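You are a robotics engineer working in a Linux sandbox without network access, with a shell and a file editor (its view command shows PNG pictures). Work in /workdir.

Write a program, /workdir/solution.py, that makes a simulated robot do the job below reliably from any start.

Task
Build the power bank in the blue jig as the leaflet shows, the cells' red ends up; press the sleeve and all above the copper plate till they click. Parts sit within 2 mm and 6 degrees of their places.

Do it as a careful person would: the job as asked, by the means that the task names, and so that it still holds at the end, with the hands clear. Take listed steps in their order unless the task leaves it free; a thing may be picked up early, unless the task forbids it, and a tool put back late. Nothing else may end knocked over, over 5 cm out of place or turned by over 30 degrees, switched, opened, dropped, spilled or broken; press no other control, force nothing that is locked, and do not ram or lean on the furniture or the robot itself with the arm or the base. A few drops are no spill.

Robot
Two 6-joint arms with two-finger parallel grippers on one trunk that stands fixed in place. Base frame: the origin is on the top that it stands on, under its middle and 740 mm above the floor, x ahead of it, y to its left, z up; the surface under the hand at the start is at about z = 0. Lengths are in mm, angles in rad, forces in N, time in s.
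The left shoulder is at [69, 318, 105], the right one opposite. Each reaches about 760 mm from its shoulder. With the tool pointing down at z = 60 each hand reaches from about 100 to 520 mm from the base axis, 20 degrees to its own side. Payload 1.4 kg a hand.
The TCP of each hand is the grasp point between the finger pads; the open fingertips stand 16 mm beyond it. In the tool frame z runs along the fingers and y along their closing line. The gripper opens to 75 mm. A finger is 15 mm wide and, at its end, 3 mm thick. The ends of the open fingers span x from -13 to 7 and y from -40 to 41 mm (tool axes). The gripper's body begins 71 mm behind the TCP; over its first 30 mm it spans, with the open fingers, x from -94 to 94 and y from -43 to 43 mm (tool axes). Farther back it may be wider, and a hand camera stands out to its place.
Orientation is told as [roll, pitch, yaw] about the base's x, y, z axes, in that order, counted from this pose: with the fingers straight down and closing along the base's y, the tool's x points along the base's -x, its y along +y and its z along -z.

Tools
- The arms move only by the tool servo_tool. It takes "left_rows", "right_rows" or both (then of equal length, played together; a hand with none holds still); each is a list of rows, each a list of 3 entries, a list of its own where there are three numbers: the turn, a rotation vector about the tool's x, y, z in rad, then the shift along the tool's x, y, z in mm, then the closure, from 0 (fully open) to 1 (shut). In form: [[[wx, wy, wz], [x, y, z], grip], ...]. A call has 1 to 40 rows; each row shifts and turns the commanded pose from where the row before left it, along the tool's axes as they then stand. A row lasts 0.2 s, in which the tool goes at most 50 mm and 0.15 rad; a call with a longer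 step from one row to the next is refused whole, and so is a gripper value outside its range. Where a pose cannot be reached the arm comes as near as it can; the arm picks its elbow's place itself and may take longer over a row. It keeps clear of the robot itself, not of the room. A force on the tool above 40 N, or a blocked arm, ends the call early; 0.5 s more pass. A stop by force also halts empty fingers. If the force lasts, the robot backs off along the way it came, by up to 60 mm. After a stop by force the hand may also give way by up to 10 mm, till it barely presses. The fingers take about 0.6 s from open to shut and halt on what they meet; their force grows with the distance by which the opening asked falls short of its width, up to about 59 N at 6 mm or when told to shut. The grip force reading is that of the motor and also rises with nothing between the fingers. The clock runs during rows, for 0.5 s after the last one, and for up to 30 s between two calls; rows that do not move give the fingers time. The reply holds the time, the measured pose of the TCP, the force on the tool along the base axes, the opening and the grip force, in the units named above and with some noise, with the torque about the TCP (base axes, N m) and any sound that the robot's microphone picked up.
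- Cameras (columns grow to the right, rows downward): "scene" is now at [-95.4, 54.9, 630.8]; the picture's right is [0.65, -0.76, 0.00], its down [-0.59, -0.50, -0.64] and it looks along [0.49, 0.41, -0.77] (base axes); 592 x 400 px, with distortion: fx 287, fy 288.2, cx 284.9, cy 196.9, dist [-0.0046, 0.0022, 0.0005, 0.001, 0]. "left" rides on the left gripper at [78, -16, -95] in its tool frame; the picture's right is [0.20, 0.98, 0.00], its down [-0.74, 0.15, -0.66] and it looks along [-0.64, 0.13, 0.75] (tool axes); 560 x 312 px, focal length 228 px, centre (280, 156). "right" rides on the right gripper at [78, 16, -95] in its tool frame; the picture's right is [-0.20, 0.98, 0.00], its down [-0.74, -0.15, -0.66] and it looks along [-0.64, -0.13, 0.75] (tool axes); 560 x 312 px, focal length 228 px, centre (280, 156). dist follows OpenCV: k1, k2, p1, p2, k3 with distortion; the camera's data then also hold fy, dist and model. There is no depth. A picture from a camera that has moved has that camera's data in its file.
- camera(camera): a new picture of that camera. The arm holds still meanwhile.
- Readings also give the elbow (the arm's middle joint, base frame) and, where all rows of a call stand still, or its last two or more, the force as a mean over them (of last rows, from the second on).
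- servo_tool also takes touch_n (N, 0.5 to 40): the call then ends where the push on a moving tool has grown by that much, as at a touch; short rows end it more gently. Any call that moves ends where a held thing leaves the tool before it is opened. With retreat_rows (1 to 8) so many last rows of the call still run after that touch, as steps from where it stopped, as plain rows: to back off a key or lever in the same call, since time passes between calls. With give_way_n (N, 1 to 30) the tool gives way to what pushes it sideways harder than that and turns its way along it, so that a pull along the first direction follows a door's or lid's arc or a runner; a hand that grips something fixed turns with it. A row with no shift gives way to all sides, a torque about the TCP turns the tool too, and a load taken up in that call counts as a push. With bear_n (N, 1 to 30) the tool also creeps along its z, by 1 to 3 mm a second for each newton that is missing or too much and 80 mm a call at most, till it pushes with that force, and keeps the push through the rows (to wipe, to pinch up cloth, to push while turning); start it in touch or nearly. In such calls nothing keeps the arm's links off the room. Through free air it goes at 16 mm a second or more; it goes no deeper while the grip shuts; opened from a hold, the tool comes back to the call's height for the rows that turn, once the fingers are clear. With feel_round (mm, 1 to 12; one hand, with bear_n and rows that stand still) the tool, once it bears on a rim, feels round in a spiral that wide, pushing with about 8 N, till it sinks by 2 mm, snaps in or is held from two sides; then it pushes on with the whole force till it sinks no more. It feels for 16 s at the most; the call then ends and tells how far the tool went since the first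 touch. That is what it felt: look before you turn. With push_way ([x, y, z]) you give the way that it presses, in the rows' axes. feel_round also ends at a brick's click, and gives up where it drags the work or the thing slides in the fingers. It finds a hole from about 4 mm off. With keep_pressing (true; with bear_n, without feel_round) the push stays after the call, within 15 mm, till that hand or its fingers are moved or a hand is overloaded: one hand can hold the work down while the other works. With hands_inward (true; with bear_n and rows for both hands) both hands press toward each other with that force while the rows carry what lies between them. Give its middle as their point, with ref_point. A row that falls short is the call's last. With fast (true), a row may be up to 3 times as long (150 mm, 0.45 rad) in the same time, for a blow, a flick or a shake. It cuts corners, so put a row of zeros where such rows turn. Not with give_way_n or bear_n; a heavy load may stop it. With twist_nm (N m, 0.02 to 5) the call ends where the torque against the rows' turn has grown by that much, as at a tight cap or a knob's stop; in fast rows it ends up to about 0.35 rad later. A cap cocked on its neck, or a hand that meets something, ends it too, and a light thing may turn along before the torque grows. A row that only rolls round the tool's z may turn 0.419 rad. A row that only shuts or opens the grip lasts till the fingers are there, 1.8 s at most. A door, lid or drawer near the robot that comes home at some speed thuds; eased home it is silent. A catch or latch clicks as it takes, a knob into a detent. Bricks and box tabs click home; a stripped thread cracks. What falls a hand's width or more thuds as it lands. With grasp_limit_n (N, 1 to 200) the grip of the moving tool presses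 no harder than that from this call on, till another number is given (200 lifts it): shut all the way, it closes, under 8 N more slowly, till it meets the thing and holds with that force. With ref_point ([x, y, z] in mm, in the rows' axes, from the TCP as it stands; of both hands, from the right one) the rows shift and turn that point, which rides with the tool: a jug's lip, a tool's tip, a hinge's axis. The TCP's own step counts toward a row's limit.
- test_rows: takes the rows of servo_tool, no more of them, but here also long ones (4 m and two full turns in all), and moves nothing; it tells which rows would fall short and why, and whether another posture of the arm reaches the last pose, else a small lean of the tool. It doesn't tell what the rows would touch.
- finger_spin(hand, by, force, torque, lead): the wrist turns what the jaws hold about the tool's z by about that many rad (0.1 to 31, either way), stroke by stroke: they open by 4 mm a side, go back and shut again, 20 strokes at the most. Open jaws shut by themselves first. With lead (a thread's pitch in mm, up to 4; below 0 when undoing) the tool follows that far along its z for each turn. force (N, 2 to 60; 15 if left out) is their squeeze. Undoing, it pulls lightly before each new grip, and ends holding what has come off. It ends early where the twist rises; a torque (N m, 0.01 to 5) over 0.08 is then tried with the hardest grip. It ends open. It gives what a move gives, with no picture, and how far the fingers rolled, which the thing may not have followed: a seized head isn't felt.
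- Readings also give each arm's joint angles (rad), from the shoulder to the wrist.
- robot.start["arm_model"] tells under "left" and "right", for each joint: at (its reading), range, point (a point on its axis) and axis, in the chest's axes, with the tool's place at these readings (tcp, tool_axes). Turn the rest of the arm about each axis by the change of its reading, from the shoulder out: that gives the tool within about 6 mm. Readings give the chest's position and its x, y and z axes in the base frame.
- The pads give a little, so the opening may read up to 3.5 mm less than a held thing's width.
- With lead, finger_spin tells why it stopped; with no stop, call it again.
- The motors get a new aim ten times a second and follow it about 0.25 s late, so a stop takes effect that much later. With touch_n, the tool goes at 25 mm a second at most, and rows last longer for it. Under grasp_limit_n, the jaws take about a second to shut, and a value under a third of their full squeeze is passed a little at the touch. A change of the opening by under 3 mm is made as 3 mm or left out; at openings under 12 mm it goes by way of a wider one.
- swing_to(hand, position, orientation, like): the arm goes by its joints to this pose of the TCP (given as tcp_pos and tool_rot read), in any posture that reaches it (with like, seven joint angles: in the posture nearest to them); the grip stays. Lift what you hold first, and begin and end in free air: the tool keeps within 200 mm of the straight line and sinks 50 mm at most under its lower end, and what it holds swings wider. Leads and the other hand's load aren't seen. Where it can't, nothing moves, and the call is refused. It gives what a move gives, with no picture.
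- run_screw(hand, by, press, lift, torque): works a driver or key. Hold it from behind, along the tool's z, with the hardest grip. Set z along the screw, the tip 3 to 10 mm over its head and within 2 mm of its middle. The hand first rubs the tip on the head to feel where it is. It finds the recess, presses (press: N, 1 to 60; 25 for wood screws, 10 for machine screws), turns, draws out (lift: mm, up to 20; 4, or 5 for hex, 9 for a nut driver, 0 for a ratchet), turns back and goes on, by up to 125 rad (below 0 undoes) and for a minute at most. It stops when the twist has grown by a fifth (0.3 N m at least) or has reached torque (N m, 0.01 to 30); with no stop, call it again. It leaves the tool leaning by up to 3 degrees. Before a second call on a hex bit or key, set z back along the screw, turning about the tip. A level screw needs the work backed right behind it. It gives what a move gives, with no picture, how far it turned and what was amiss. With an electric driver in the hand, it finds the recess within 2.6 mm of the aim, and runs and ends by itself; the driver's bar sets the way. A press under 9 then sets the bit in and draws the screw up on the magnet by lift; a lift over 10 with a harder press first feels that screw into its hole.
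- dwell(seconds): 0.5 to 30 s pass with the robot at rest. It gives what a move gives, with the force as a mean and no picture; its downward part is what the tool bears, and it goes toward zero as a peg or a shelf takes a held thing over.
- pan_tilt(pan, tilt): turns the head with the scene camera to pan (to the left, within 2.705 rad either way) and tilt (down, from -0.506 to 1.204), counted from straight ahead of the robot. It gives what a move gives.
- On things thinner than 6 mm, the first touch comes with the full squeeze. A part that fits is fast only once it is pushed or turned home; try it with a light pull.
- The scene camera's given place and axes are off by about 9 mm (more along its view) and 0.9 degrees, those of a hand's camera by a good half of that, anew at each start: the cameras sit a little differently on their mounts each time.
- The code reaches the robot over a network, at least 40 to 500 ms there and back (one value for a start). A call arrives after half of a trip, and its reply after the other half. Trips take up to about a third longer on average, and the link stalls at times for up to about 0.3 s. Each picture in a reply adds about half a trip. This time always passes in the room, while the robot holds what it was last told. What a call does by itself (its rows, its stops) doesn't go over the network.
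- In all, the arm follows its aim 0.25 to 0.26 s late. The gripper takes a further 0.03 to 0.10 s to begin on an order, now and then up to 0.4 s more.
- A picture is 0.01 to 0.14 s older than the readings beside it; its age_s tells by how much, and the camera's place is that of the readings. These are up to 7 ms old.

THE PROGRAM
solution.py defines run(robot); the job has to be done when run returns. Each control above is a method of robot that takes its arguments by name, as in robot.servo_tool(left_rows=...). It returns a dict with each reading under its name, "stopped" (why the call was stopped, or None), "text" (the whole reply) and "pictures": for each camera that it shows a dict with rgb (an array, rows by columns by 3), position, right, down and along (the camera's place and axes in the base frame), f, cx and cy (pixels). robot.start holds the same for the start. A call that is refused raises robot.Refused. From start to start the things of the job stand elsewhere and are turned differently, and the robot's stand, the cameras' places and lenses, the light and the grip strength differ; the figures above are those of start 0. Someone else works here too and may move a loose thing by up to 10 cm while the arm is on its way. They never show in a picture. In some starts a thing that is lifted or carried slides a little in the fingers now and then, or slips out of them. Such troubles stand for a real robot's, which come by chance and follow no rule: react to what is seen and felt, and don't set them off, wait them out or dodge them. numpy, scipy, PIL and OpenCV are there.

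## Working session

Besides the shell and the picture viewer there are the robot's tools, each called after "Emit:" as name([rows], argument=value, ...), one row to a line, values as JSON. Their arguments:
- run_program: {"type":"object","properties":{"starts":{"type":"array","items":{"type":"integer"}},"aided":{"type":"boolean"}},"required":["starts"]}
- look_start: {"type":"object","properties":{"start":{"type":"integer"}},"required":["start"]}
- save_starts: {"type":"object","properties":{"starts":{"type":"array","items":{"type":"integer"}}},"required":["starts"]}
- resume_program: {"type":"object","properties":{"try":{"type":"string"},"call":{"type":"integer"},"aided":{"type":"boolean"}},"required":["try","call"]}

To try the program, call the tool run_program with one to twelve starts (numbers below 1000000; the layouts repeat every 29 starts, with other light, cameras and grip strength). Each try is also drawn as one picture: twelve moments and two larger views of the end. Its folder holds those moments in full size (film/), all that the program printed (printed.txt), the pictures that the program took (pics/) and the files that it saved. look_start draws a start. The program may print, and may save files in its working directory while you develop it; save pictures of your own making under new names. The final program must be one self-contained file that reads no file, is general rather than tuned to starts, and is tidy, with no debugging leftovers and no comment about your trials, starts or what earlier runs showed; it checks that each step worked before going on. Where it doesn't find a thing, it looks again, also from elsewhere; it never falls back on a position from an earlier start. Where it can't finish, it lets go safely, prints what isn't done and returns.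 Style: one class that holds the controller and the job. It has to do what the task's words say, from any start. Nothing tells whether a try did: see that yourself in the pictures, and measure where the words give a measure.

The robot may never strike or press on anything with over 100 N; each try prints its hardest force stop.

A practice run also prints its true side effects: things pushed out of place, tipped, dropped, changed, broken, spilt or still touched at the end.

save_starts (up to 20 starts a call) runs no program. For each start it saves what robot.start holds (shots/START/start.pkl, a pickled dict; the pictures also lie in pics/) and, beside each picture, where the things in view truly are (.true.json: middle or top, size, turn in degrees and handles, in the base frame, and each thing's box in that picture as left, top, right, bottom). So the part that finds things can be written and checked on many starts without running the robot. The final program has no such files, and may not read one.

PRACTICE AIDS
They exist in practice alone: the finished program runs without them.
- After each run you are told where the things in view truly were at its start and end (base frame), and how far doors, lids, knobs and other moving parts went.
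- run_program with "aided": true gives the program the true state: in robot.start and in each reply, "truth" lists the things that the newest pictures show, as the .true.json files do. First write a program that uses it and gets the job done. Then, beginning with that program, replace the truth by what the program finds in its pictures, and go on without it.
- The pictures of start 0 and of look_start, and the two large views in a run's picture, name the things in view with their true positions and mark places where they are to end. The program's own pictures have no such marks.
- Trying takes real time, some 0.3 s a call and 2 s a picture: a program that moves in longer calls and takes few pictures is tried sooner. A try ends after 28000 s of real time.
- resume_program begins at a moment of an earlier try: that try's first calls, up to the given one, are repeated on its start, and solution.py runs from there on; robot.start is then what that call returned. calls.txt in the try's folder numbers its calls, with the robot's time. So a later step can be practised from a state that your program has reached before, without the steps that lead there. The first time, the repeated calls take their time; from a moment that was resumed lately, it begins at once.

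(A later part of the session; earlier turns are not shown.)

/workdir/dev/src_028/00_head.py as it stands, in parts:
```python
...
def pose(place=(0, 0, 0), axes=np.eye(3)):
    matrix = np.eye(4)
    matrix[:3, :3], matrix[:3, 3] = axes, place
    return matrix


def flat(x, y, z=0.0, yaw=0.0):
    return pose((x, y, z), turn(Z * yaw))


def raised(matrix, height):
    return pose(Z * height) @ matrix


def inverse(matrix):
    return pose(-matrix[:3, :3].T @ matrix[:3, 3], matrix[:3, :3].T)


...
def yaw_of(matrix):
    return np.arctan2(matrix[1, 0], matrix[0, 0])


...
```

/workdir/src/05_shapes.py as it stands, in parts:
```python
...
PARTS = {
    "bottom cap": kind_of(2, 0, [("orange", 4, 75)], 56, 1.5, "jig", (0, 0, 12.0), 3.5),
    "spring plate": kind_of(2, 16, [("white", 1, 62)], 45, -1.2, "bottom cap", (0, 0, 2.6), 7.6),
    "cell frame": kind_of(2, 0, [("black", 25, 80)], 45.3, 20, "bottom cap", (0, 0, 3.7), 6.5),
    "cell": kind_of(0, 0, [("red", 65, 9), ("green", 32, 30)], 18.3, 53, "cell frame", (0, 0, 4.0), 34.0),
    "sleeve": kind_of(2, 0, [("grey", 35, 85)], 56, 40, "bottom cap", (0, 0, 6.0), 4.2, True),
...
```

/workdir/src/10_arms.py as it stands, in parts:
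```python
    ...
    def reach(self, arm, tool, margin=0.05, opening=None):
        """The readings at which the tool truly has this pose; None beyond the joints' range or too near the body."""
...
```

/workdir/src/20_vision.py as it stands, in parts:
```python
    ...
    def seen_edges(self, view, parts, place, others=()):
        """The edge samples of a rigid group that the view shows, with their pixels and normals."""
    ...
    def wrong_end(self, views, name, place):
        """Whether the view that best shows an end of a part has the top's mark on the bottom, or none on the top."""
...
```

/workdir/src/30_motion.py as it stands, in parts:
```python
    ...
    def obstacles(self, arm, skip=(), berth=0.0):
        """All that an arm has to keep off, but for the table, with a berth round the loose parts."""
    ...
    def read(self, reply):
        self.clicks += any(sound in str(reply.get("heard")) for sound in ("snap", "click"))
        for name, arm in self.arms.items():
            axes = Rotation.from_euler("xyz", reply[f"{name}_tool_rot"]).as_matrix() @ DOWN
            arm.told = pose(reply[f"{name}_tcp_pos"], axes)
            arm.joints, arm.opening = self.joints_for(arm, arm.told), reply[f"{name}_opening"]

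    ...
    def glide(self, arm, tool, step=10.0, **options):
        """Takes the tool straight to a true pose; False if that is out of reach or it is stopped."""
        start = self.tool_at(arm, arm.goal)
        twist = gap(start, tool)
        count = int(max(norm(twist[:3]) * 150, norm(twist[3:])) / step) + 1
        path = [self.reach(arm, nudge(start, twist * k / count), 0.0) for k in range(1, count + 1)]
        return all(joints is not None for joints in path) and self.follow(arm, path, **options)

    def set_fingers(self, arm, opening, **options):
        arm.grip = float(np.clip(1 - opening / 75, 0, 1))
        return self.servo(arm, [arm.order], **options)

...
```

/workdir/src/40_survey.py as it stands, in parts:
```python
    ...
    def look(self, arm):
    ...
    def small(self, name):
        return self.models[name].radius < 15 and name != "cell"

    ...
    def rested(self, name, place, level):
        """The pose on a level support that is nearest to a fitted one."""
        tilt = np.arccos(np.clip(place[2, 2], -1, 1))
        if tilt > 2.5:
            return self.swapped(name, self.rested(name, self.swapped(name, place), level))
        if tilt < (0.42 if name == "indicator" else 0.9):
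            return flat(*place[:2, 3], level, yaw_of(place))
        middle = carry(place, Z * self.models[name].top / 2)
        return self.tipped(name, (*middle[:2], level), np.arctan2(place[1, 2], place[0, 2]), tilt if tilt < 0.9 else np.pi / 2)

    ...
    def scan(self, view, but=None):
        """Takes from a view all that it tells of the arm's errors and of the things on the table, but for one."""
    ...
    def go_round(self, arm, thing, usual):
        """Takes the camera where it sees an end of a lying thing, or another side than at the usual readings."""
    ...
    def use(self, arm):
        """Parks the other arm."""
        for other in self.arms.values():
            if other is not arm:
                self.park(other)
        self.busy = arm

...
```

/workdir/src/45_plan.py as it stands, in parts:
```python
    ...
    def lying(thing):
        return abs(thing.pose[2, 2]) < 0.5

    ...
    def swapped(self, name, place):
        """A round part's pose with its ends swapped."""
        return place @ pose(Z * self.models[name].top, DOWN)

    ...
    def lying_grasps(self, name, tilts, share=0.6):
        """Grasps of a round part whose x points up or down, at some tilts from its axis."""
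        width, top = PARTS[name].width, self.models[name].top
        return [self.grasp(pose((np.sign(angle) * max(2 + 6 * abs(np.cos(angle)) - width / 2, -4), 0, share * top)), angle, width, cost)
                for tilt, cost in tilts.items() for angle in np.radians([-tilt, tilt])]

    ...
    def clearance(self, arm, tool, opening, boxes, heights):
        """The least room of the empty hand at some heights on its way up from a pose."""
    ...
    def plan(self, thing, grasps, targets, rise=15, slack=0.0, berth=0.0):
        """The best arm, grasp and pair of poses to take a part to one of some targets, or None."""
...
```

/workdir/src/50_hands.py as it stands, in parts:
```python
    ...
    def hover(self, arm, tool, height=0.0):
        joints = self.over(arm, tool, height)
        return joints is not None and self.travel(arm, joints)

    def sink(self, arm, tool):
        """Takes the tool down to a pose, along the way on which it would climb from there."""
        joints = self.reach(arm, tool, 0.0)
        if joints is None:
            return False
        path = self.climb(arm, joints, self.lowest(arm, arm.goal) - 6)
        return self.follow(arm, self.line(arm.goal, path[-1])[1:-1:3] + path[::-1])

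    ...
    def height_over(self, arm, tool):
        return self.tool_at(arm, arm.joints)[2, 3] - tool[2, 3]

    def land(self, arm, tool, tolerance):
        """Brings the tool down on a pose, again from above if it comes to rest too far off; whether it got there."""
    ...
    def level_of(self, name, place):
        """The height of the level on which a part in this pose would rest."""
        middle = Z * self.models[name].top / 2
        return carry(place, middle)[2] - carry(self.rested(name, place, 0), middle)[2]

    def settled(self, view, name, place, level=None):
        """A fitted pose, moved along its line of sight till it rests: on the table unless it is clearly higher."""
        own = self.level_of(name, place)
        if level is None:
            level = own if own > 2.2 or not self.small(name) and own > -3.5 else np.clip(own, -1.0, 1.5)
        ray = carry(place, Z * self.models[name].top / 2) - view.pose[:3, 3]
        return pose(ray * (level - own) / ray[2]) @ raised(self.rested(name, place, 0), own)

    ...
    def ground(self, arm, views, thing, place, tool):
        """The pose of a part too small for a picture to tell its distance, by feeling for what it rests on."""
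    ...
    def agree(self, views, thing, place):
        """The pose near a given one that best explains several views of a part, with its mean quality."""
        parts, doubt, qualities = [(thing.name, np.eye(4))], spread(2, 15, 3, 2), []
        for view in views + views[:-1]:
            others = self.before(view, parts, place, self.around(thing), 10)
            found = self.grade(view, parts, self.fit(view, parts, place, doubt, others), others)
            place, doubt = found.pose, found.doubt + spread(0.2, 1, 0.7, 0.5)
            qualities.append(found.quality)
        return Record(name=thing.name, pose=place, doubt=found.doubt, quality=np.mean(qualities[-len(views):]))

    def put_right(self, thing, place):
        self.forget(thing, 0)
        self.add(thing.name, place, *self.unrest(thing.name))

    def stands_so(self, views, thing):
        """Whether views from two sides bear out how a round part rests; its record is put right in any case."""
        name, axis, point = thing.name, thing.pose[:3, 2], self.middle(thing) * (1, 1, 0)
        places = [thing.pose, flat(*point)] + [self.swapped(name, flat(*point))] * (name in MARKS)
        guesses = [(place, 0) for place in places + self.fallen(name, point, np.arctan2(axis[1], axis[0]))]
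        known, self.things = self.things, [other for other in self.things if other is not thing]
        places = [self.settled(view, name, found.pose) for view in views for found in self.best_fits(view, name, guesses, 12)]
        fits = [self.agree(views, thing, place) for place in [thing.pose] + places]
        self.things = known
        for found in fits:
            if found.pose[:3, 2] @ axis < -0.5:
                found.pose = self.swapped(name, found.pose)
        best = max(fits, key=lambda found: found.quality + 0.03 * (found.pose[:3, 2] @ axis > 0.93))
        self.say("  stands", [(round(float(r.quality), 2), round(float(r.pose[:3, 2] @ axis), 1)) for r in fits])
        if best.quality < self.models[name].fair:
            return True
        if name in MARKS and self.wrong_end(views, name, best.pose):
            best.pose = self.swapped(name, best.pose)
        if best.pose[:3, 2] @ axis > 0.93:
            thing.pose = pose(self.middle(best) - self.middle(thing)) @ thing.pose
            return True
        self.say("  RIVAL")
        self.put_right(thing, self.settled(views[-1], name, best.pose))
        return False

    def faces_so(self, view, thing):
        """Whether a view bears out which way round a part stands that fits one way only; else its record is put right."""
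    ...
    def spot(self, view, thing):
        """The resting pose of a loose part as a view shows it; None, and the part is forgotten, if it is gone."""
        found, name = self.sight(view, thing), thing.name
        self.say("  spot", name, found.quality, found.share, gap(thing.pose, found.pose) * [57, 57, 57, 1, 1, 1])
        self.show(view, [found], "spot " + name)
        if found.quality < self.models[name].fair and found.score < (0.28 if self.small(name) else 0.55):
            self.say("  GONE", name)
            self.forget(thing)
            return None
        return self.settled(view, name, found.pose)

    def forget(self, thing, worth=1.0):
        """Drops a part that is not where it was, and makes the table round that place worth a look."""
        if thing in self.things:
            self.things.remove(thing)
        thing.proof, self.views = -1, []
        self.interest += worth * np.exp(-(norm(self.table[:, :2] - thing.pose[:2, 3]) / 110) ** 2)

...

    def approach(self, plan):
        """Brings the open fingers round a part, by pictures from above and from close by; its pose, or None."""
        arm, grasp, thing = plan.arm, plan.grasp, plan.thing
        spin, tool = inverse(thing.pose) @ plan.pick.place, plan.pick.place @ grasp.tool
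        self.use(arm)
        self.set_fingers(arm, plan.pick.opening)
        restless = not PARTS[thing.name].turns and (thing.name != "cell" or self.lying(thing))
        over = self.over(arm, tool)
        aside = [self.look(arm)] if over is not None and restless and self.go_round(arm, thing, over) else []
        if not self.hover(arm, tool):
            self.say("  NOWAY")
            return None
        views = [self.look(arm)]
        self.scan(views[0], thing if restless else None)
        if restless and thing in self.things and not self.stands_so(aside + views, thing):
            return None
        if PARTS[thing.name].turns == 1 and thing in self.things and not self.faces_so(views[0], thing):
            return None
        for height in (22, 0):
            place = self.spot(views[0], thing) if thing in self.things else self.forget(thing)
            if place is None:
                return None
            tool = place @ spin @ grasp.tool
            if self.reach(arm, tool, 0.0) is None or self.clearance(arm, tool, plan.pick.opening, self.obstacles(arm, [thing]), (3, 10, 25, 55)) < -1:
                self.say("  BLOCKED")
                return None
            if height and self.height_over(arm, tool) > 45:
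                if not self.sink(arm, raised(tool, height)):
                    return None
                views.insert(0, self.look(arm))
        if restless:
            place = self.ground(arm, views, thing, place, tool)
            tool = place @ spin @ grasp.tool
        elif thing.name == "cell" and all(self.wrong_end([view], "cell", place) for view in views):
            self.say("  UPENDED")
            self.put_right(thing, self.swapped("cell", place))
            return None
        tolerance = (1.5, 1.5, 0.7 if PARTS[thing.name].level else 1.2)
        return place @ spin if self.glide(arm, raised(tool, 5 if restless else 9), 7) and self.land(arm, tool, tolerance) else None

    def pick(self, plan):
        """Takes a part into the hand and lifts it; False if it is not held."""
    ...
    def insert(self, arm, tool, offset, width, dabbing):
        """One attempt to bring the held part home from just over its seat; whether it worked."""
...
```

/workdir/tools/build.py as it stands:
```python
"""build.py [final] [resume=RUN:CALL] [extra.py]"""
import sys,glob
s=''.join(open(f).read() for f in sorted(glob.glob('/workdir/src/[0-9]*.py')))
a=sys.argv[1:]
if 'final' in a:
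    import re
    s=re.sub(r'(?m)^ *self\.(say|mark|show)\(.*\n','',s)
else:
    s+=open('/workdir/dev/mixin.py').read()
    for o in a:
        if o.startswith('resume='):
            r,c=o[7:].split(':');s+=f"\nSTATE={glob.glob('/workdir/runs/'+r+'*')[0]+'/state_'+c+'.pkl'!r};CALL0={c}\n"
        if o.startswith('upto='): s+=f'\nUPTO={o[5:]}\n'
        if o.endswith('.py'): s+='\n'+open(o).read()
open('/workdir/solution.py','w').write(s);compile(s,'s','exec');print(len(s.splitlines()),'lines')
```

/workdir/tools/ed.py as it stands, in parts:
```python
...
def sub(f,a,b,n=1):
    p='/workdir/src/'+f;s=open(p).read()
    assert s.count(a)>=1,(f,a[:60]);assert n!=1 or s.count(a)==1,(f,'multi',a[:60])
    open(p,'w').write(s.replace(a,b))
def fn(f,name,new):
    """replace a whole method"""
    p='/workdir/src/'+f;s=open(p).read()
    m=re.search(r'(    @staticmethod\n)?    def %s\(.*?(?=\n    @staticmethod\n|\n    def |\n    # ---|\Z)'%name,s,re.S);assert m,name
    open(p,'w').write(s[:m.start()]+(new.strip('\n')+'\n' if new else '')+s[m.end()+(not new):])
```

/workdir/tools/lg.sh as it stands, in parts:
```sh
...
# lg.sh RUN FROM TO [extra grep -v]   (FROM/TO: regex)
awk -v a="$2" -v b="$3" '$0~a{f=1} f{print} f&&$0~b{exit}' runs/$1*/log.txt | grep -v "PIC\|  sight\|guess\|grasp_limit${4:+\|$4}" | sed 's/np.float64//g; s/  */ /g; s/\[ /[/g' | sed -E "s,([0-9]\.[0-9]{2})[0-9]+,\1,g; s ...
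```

View /workdir/view/a.png

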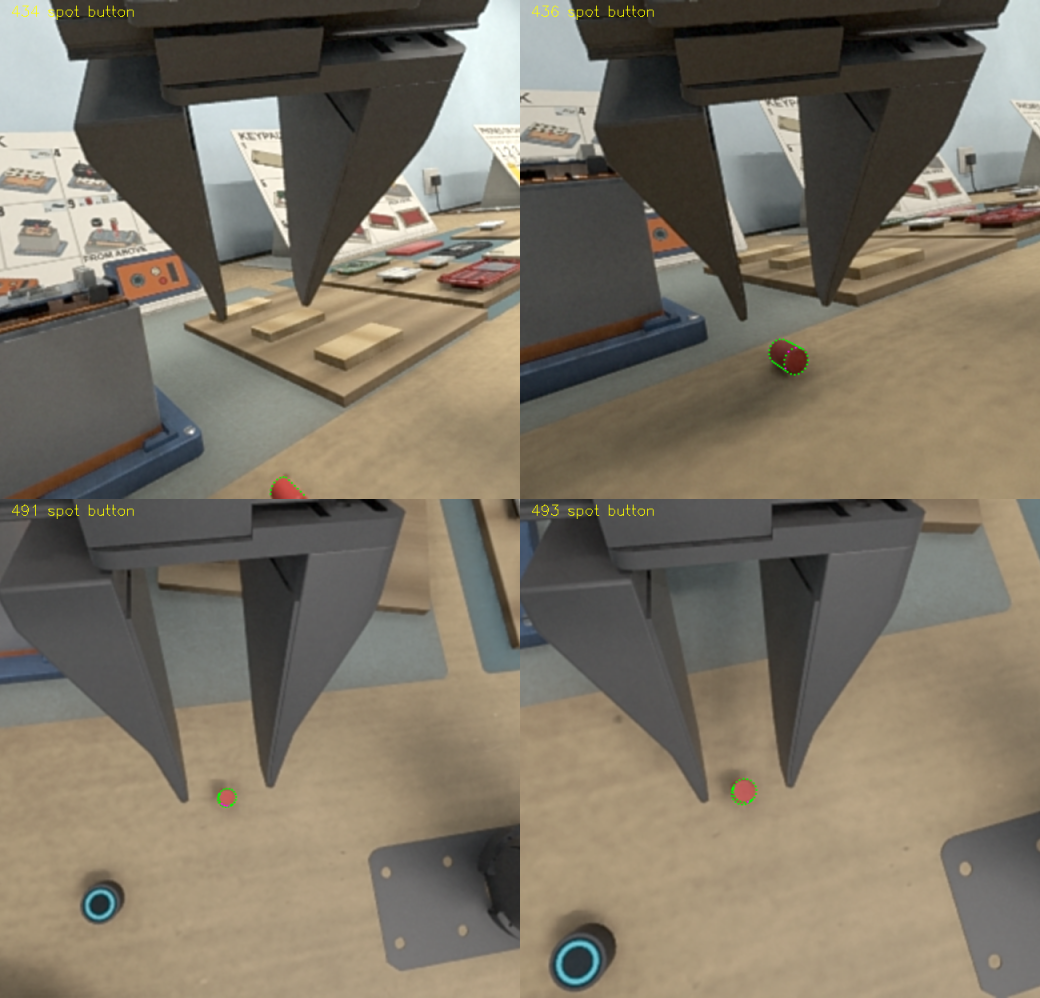

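```bash
cd /workdir && cat > /tmp/e3.py <<'E'
exec(open('/workdir/tools/ed.py').read())
sub('40_survey.py',"return flat(*place[:2, 3], level, yaw_of(place))","return flat(*place[:2, 3], level, yaw_of(place) * (self.models[name].radius > 15))")
sub('45_plan.py','''        width, top = PARTS[name].width, self.models[name].top
        return [self.grasp(pose((np.sign(angle) * max(2 + 6 * abs(np.cos(angle)) - width / 2, -4), 0, share * top)), angle, width, cost)''',
'''        width, level = PARTS[name].width, share * self.models[name].top if name == "cell" else 7
        return [self.grasp(pose((np.sign(angle) * max(1.3 + 6 * abs(np.cos(angle)) - width / 2, -4), 0, level)), angle, width, cost)''')
sub('50_hands.py',"for view in views + views[:-1]:","for view in views + views[:1]:")
sub('50_hands.py',"found.quality + 0.03 * (found.pose[:3, 2] @ axis > 0.93))","found.quality + (0.03 if views[1:] else 0.15) * (found.pose[:3, 2] @ axis > 0.93))")
sub('50_hands.py','''        if found.quality < self.models[name].fair and found.score < (0.28 if self.small(name) else 0.55):
            self.say("  GONE", name)
            self.forget(thing)
            return None
        return self.settled(view, name, found.pose)
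''','''        if found.quality > self.models[name].fair or found.score > (0.28 if self.small(name) else 0.55):
            return self.settled(view, name, found.pose)
        if found.share < 0.3:
            return self.at_rest(thing)
        self.say("  GONE", name)
        self.forget(thing)
        return None

    def at_rest(self, thing):
        return self.rested(thing.name, thing.pose, self.level_of(thing.name, thing.pose))
''')
fn('50_hands.py','approach','''    def approach(self, plan):
        """Brings the open fingers round a part, by pictures from above and from close by; its pose, or None."""
        arm, grasp, thing = plan.arm, plan.grasp, plan.thing
        spin, tool = inverse(self.at_rest(thing)) @ plan.pick.place, plan.pick.place @ grasp.tool
        self.use(arm)
        self.set_fingers(arm, plan.pick.opening)
        restless = not PARTS[thing.name].turns and (thing.name != "cell" or self.lying(thing))
        over = self.over(arm, tool)
        views = [self.look(arm)] if over is not None and restless and self.go_round(arm, thing, over) else []
        if not self.hover(arm, tool):
            self.say("  NOWAY")
            return None
        views.insert(0, self.look(arm))
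        self.scan(views[0], thing if restless else None)
        for height in (22, 0):
            if thing not in self.things:
                self.say("  GONE")
                return self.forget(thing)
            if restless:
                views = [view for view in views if self.seen_edges(view, [(thing.name, np.eye(4))], thing.pose).share > 0.7] or views
            if restless and not self.stands_so(views, thing) or PARTS[thing.name].turns == 1 and not self.faces_so(views[0], thing):
                return None
            place = self.spot(views[0], thing)
            if place is None:
                return None
            tool = place @ spin @ grasp.tool
            if self.reach(arm, tool, 0.0) is None or self.clearance(arm, tool, plan.pick.opening, self.obstacles(arm, [thing]), (3, 10, 25, 55)) < -1:
                self.say("  BLOCKED")
                return None
            if height and self.height_over(arm, tool) > 45:
                if not self.sink(arm, raised(tool, height)):
                    return None
                views.insert(0, self.look(arm))
        if restless:
            place = self.ground(arm, views, thing, place, tool)
            tool = place @ spin @ grasp.tool
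        elif thing.name == "cell" and all(self.wrong_end([view], "cell", place) for view in views):
            self.say("  UPENDED")
            self.put_right(thing, self.swapped("cell", place))
            return None
        tolerance = (1.5, 1.5, 0.7 if PARTS[thing.name].level else 1.2)
        return place @ spin if self.glide(arm, raised(tool, 5 if restless else 9), 7) and self.land(arm, tool, tolerance) else None
''')
E
python /tmp/e3.py; grep -n "radius=" src/20_vision.py | cut -c1-200; F='grep -v sight\|guess\|PIC\|explore'; for p in "128 773,860" "124 1,2000"; do set -- $p; sed -n "$2p" runs/030_start$1/log.txt | sed -n '/^SHIFT/,/aimed bottom/p' | $F | sed -e 's/np.float64//g; s/array//g' -e 's/\([0-9]\.[0-9][0-9]\)[0-9]*/\1/g' | cut -c1-140 | head -24; echo; done; python tools/tr.py 030_start124 77 110 button;  python tools/tr.py 030_start128 123 160 indicator bottom
```

```text
49:                      spots=np.vstack(spots), radius=norm(half - 1), fair=0.2 + 0.9 / norm(half - 1), boxes=self.boxes_of(layers), skin=self.skin_of(layers[0], top))
SHIFT indicator [373.99  20.56   2.73] ('left', (23.62), ([150.  , 172.07,   0.  ]), (1.0), ([-0.41,  0.  , -0.91]))
  stands [(0.44, 1.0), (0.42, 1.0), (0.42, 1.0), (0.35, 0.9), (0.43, 1.0), (0.44, 1.0), (0.44, 1.0), (0.35, 0.9), (0.28, 1.0)]
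  end indicator 1.0 12.0 0.44
  spot indicator 0.45 0.89 [-2.6  -0.06 -0.31  0.21  0.02  0.06]
  spot indicator 0.47 0.95 [ 1.89 -0.51  0.29  0.24  1.48 -0.42]
  ground 1.12 -1.31 1.5
  grounded -0.44 [ 0.    0.   -2.31 -0.1  -0.14 -0.95]
  land [-0.67  0.54 -0.98]
   #136 l n=1 {'grasp_limit_n': 55} pos [364.5, 11.3, 23.9] F [1.4, -2.1, 0.0] op 18.4  
  load indicator 0.51 89 [ 0.11 -0.09  0.05  1.21  0.08  0.16] wide 0.52 89 [ 0.12 -0.09  0.06  1.17  0.11  0.2 ]
  put -0.35
PLAN bottom cap left 18.13 [371.76  -9.75  -0.44] [ 0.  0. -1.] 22
  NEW bottom cap 117 0.34 [377.18  -9.86   4.94] 1.0 [('bottom cap', 16)]
  MISSED bottom cap 22.3
PLAN bottom cap left 17.12 [377.24 -10.    -0.21] [ 0.  0. -1.] 63
  spot bottom cap 0.59 0.85 [ 0.15  0.08  0.07 -0.27  1.19 -0.39]
  spot bottom cap 0.44 1.0 [ 0.08 -0.04 -0.09  0.33  0.05  0.03]
  land [-1.02  0.03  1.04]
   #159 l n=1 {'grasp_limit_n': 55} pos [374.1, -16.0, 20.5] F [1.1, -0.9, 1.2] op 55.0  

SHIFT button [339.07  -9.21   7.32] ('left', (30.56), ([ 135.  , -115.31,    1.42]), (0.95), ([ 0.89,  0.  , -0.45]))
  stands [(0.72, 1.0), (0.72, 1.0), (0.72, 1.0), (0.55, 1.0), (0.31, -0.1), (0.72, 1.0), (0.55, 1.0), (0.72, 1.0)]
  spot button 0.72 0.76 [ 3.13 -0.69 -0.24 -0.73 -0.05 -0.25]
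  spot button 0.64 0.88 [ 0.35 -0.25 -0.04 -0.29  1.4  -0.29]
  ground -3.23 0.78 -1.0
  grounded -0.94 [ 0.    0.   -1.13  0.25  0.86  3.55]
  land [ 0.27 -0.05  0.7 ]
   #90 l n=1 {'grasp_limit_n': 55} pos [337.2, -22.0, 28.4] F [0.4, -1.6, 1.5] op 14.1  
  MISSED button 14.1
  NEW bottom cap 108 0.34 [362.91  -9.11   4.8 ] 1.0 [('bottom cap', 10)]
  NEW button 110 0.22 [346.15 -16.64   3.61] 0.0 []
SHIFT button [345.58 -22.33   6.55] ('right', (33.29), ([ 136.99, -117.3 ,    1.42]), (0.95), ([-0.8,  0. , -0.6]))
  stands [(0.72, 1.0), (0.55, 1.0), (0.72, 1.0), (0.72, 1.0), (0.49, -0.1), (0.54, 1.0), (0.72, 1.0), (0.72, 1.0), (0.52, -0.0)]
  spot button 0.7 0.93 [ 2.37 -0.91  3.34  2.08  0.12 -0.32]
  spot button 0.67 0.93 [ 1.7  -1.9   4.34  2.46  1.03  0.18]
  ground -2.13 0.35 0.69
  grounded -0.46 [ 0.   -0.    0.72  0.15  0.16 -0.34]
  land [2.05 0.7  3.01]
  land [1.85 1.09 3.  ]
  land [2.05 0.9  2.89]
  land [1.95 1.3  2.77]
   #113 r n=1 {'grasp_limit_n': 55} pos [346.6, -19.6, 27.5] F [1.9, 0.4, 2.1] op 8.2  
  load button 0.56 18 [ 0.03 -0.1   0.11 -3.89  0.33 -0.48] wide 0.58 17 [ 0.03 -0.1   0.12 -2.95  0.42 -1.82]
  put 1.56

77 camer 0 cap [335,-18] z[2,14] t90 y157 
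86 servo 5 cap [335,-18] z[2,14] t90 y158 
87 servo 2 cap [336,-18] z[2,14] t90 y157 
89 servo 2 cap [337,-17] z[1,15] t90 y157 
90 servo 1 cap [339,-16] z[4,18] t89 y-178 
91 servo 1 cap [345,-18] z[2,14] t90 y-11 
106 servo 5 cap [346,-18] z[2,14] t90 y-11 
107 servo 2 cap [346,-17] z[2,14] t90 y-11 
109 servo 2 cap [347,-16] z[2,14] t90 y-11 
123 camer 0 indicator [373,22] z[3,15] t0 y-148 | cap [370,-8] z[0,11] t0 y-85 
132 servo 5 indicator [373,23] z[3,15] t0 y-149 | cap [370,-8] z[0,11] t0 y-86 
133 servo 2 indicator [373,24] z[3,15] t0 y-149 | cap [370,-7] z[0,11] t0 y-86 
134 servo 1 indicator [373,25] z[3,15] t0 y-149 | cap [370,-6] z[0,11] t0 y-86 
135 servo 2 indicator [374,25] z[3,15] t0 y-149 | cap [371,-5] z[0,11] t0 y-86 
136 servo 1 indicator [375,24] z[3,16] t0 y-150 | cap [375,-8] z[0,11] t0 y-87 
137 servo 10 indicator [373,24] z[86,100] t2 y-150 | cap [375,-8] z[0,11] t0 y-87 
138 servo 14 indicator [148,173] z[87,100] t2 y-85 | cap [375,-8] z[0,11] t0 y-87 
140 servo 7 indicator [149,172] z[10,23] t2 y-85 | cap [375,-8] z[0,11] t0 y-87 
141 servo 5 indicator [150,170] z[0,13] t2 y-85 | cap [375,-8] z[0,11] t0 y-87 
142 servo 2 indicator [151,170] z[1,14] t2 y-85 | cap [375,-8] z[0,11] t0 y-87 
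143 servo 1 indicator [152,168] z[0,12] t0 y-85 | cap [375,-8] z[0,11] t0 y-87 
159 servo 1 indicator [152,168] z[0,12] t0 y-85 | cap [377,-8] z[0,11] t0 y-87 
160 servo 11 indicator [152,168] z[0,12] t0 y-85 | cap [375,-7] z[83,102] t4 y-87 
```

```bash
cd /workdir && python tools/build.py && wc -l solution.py && python -c "import ast;ast.parse(open('solution.py').read())" && (python -m pyflakes solution.py 2>/dev/null | head -20); ls runs | tail -25
```

```text
2493 lines
2493 solution.py
028_start75
028_start77
028_start84
028_start90
029_start101
029_start106
029_start113
029_start119
029_start91
029_start93
029_start94
029_start95
029_start96
029_start99
030_start120
030_start122
030_start123
030_start124
030_start125
030_start128
030_start130
030_start135
030_start142
030_start148
031_start135
```

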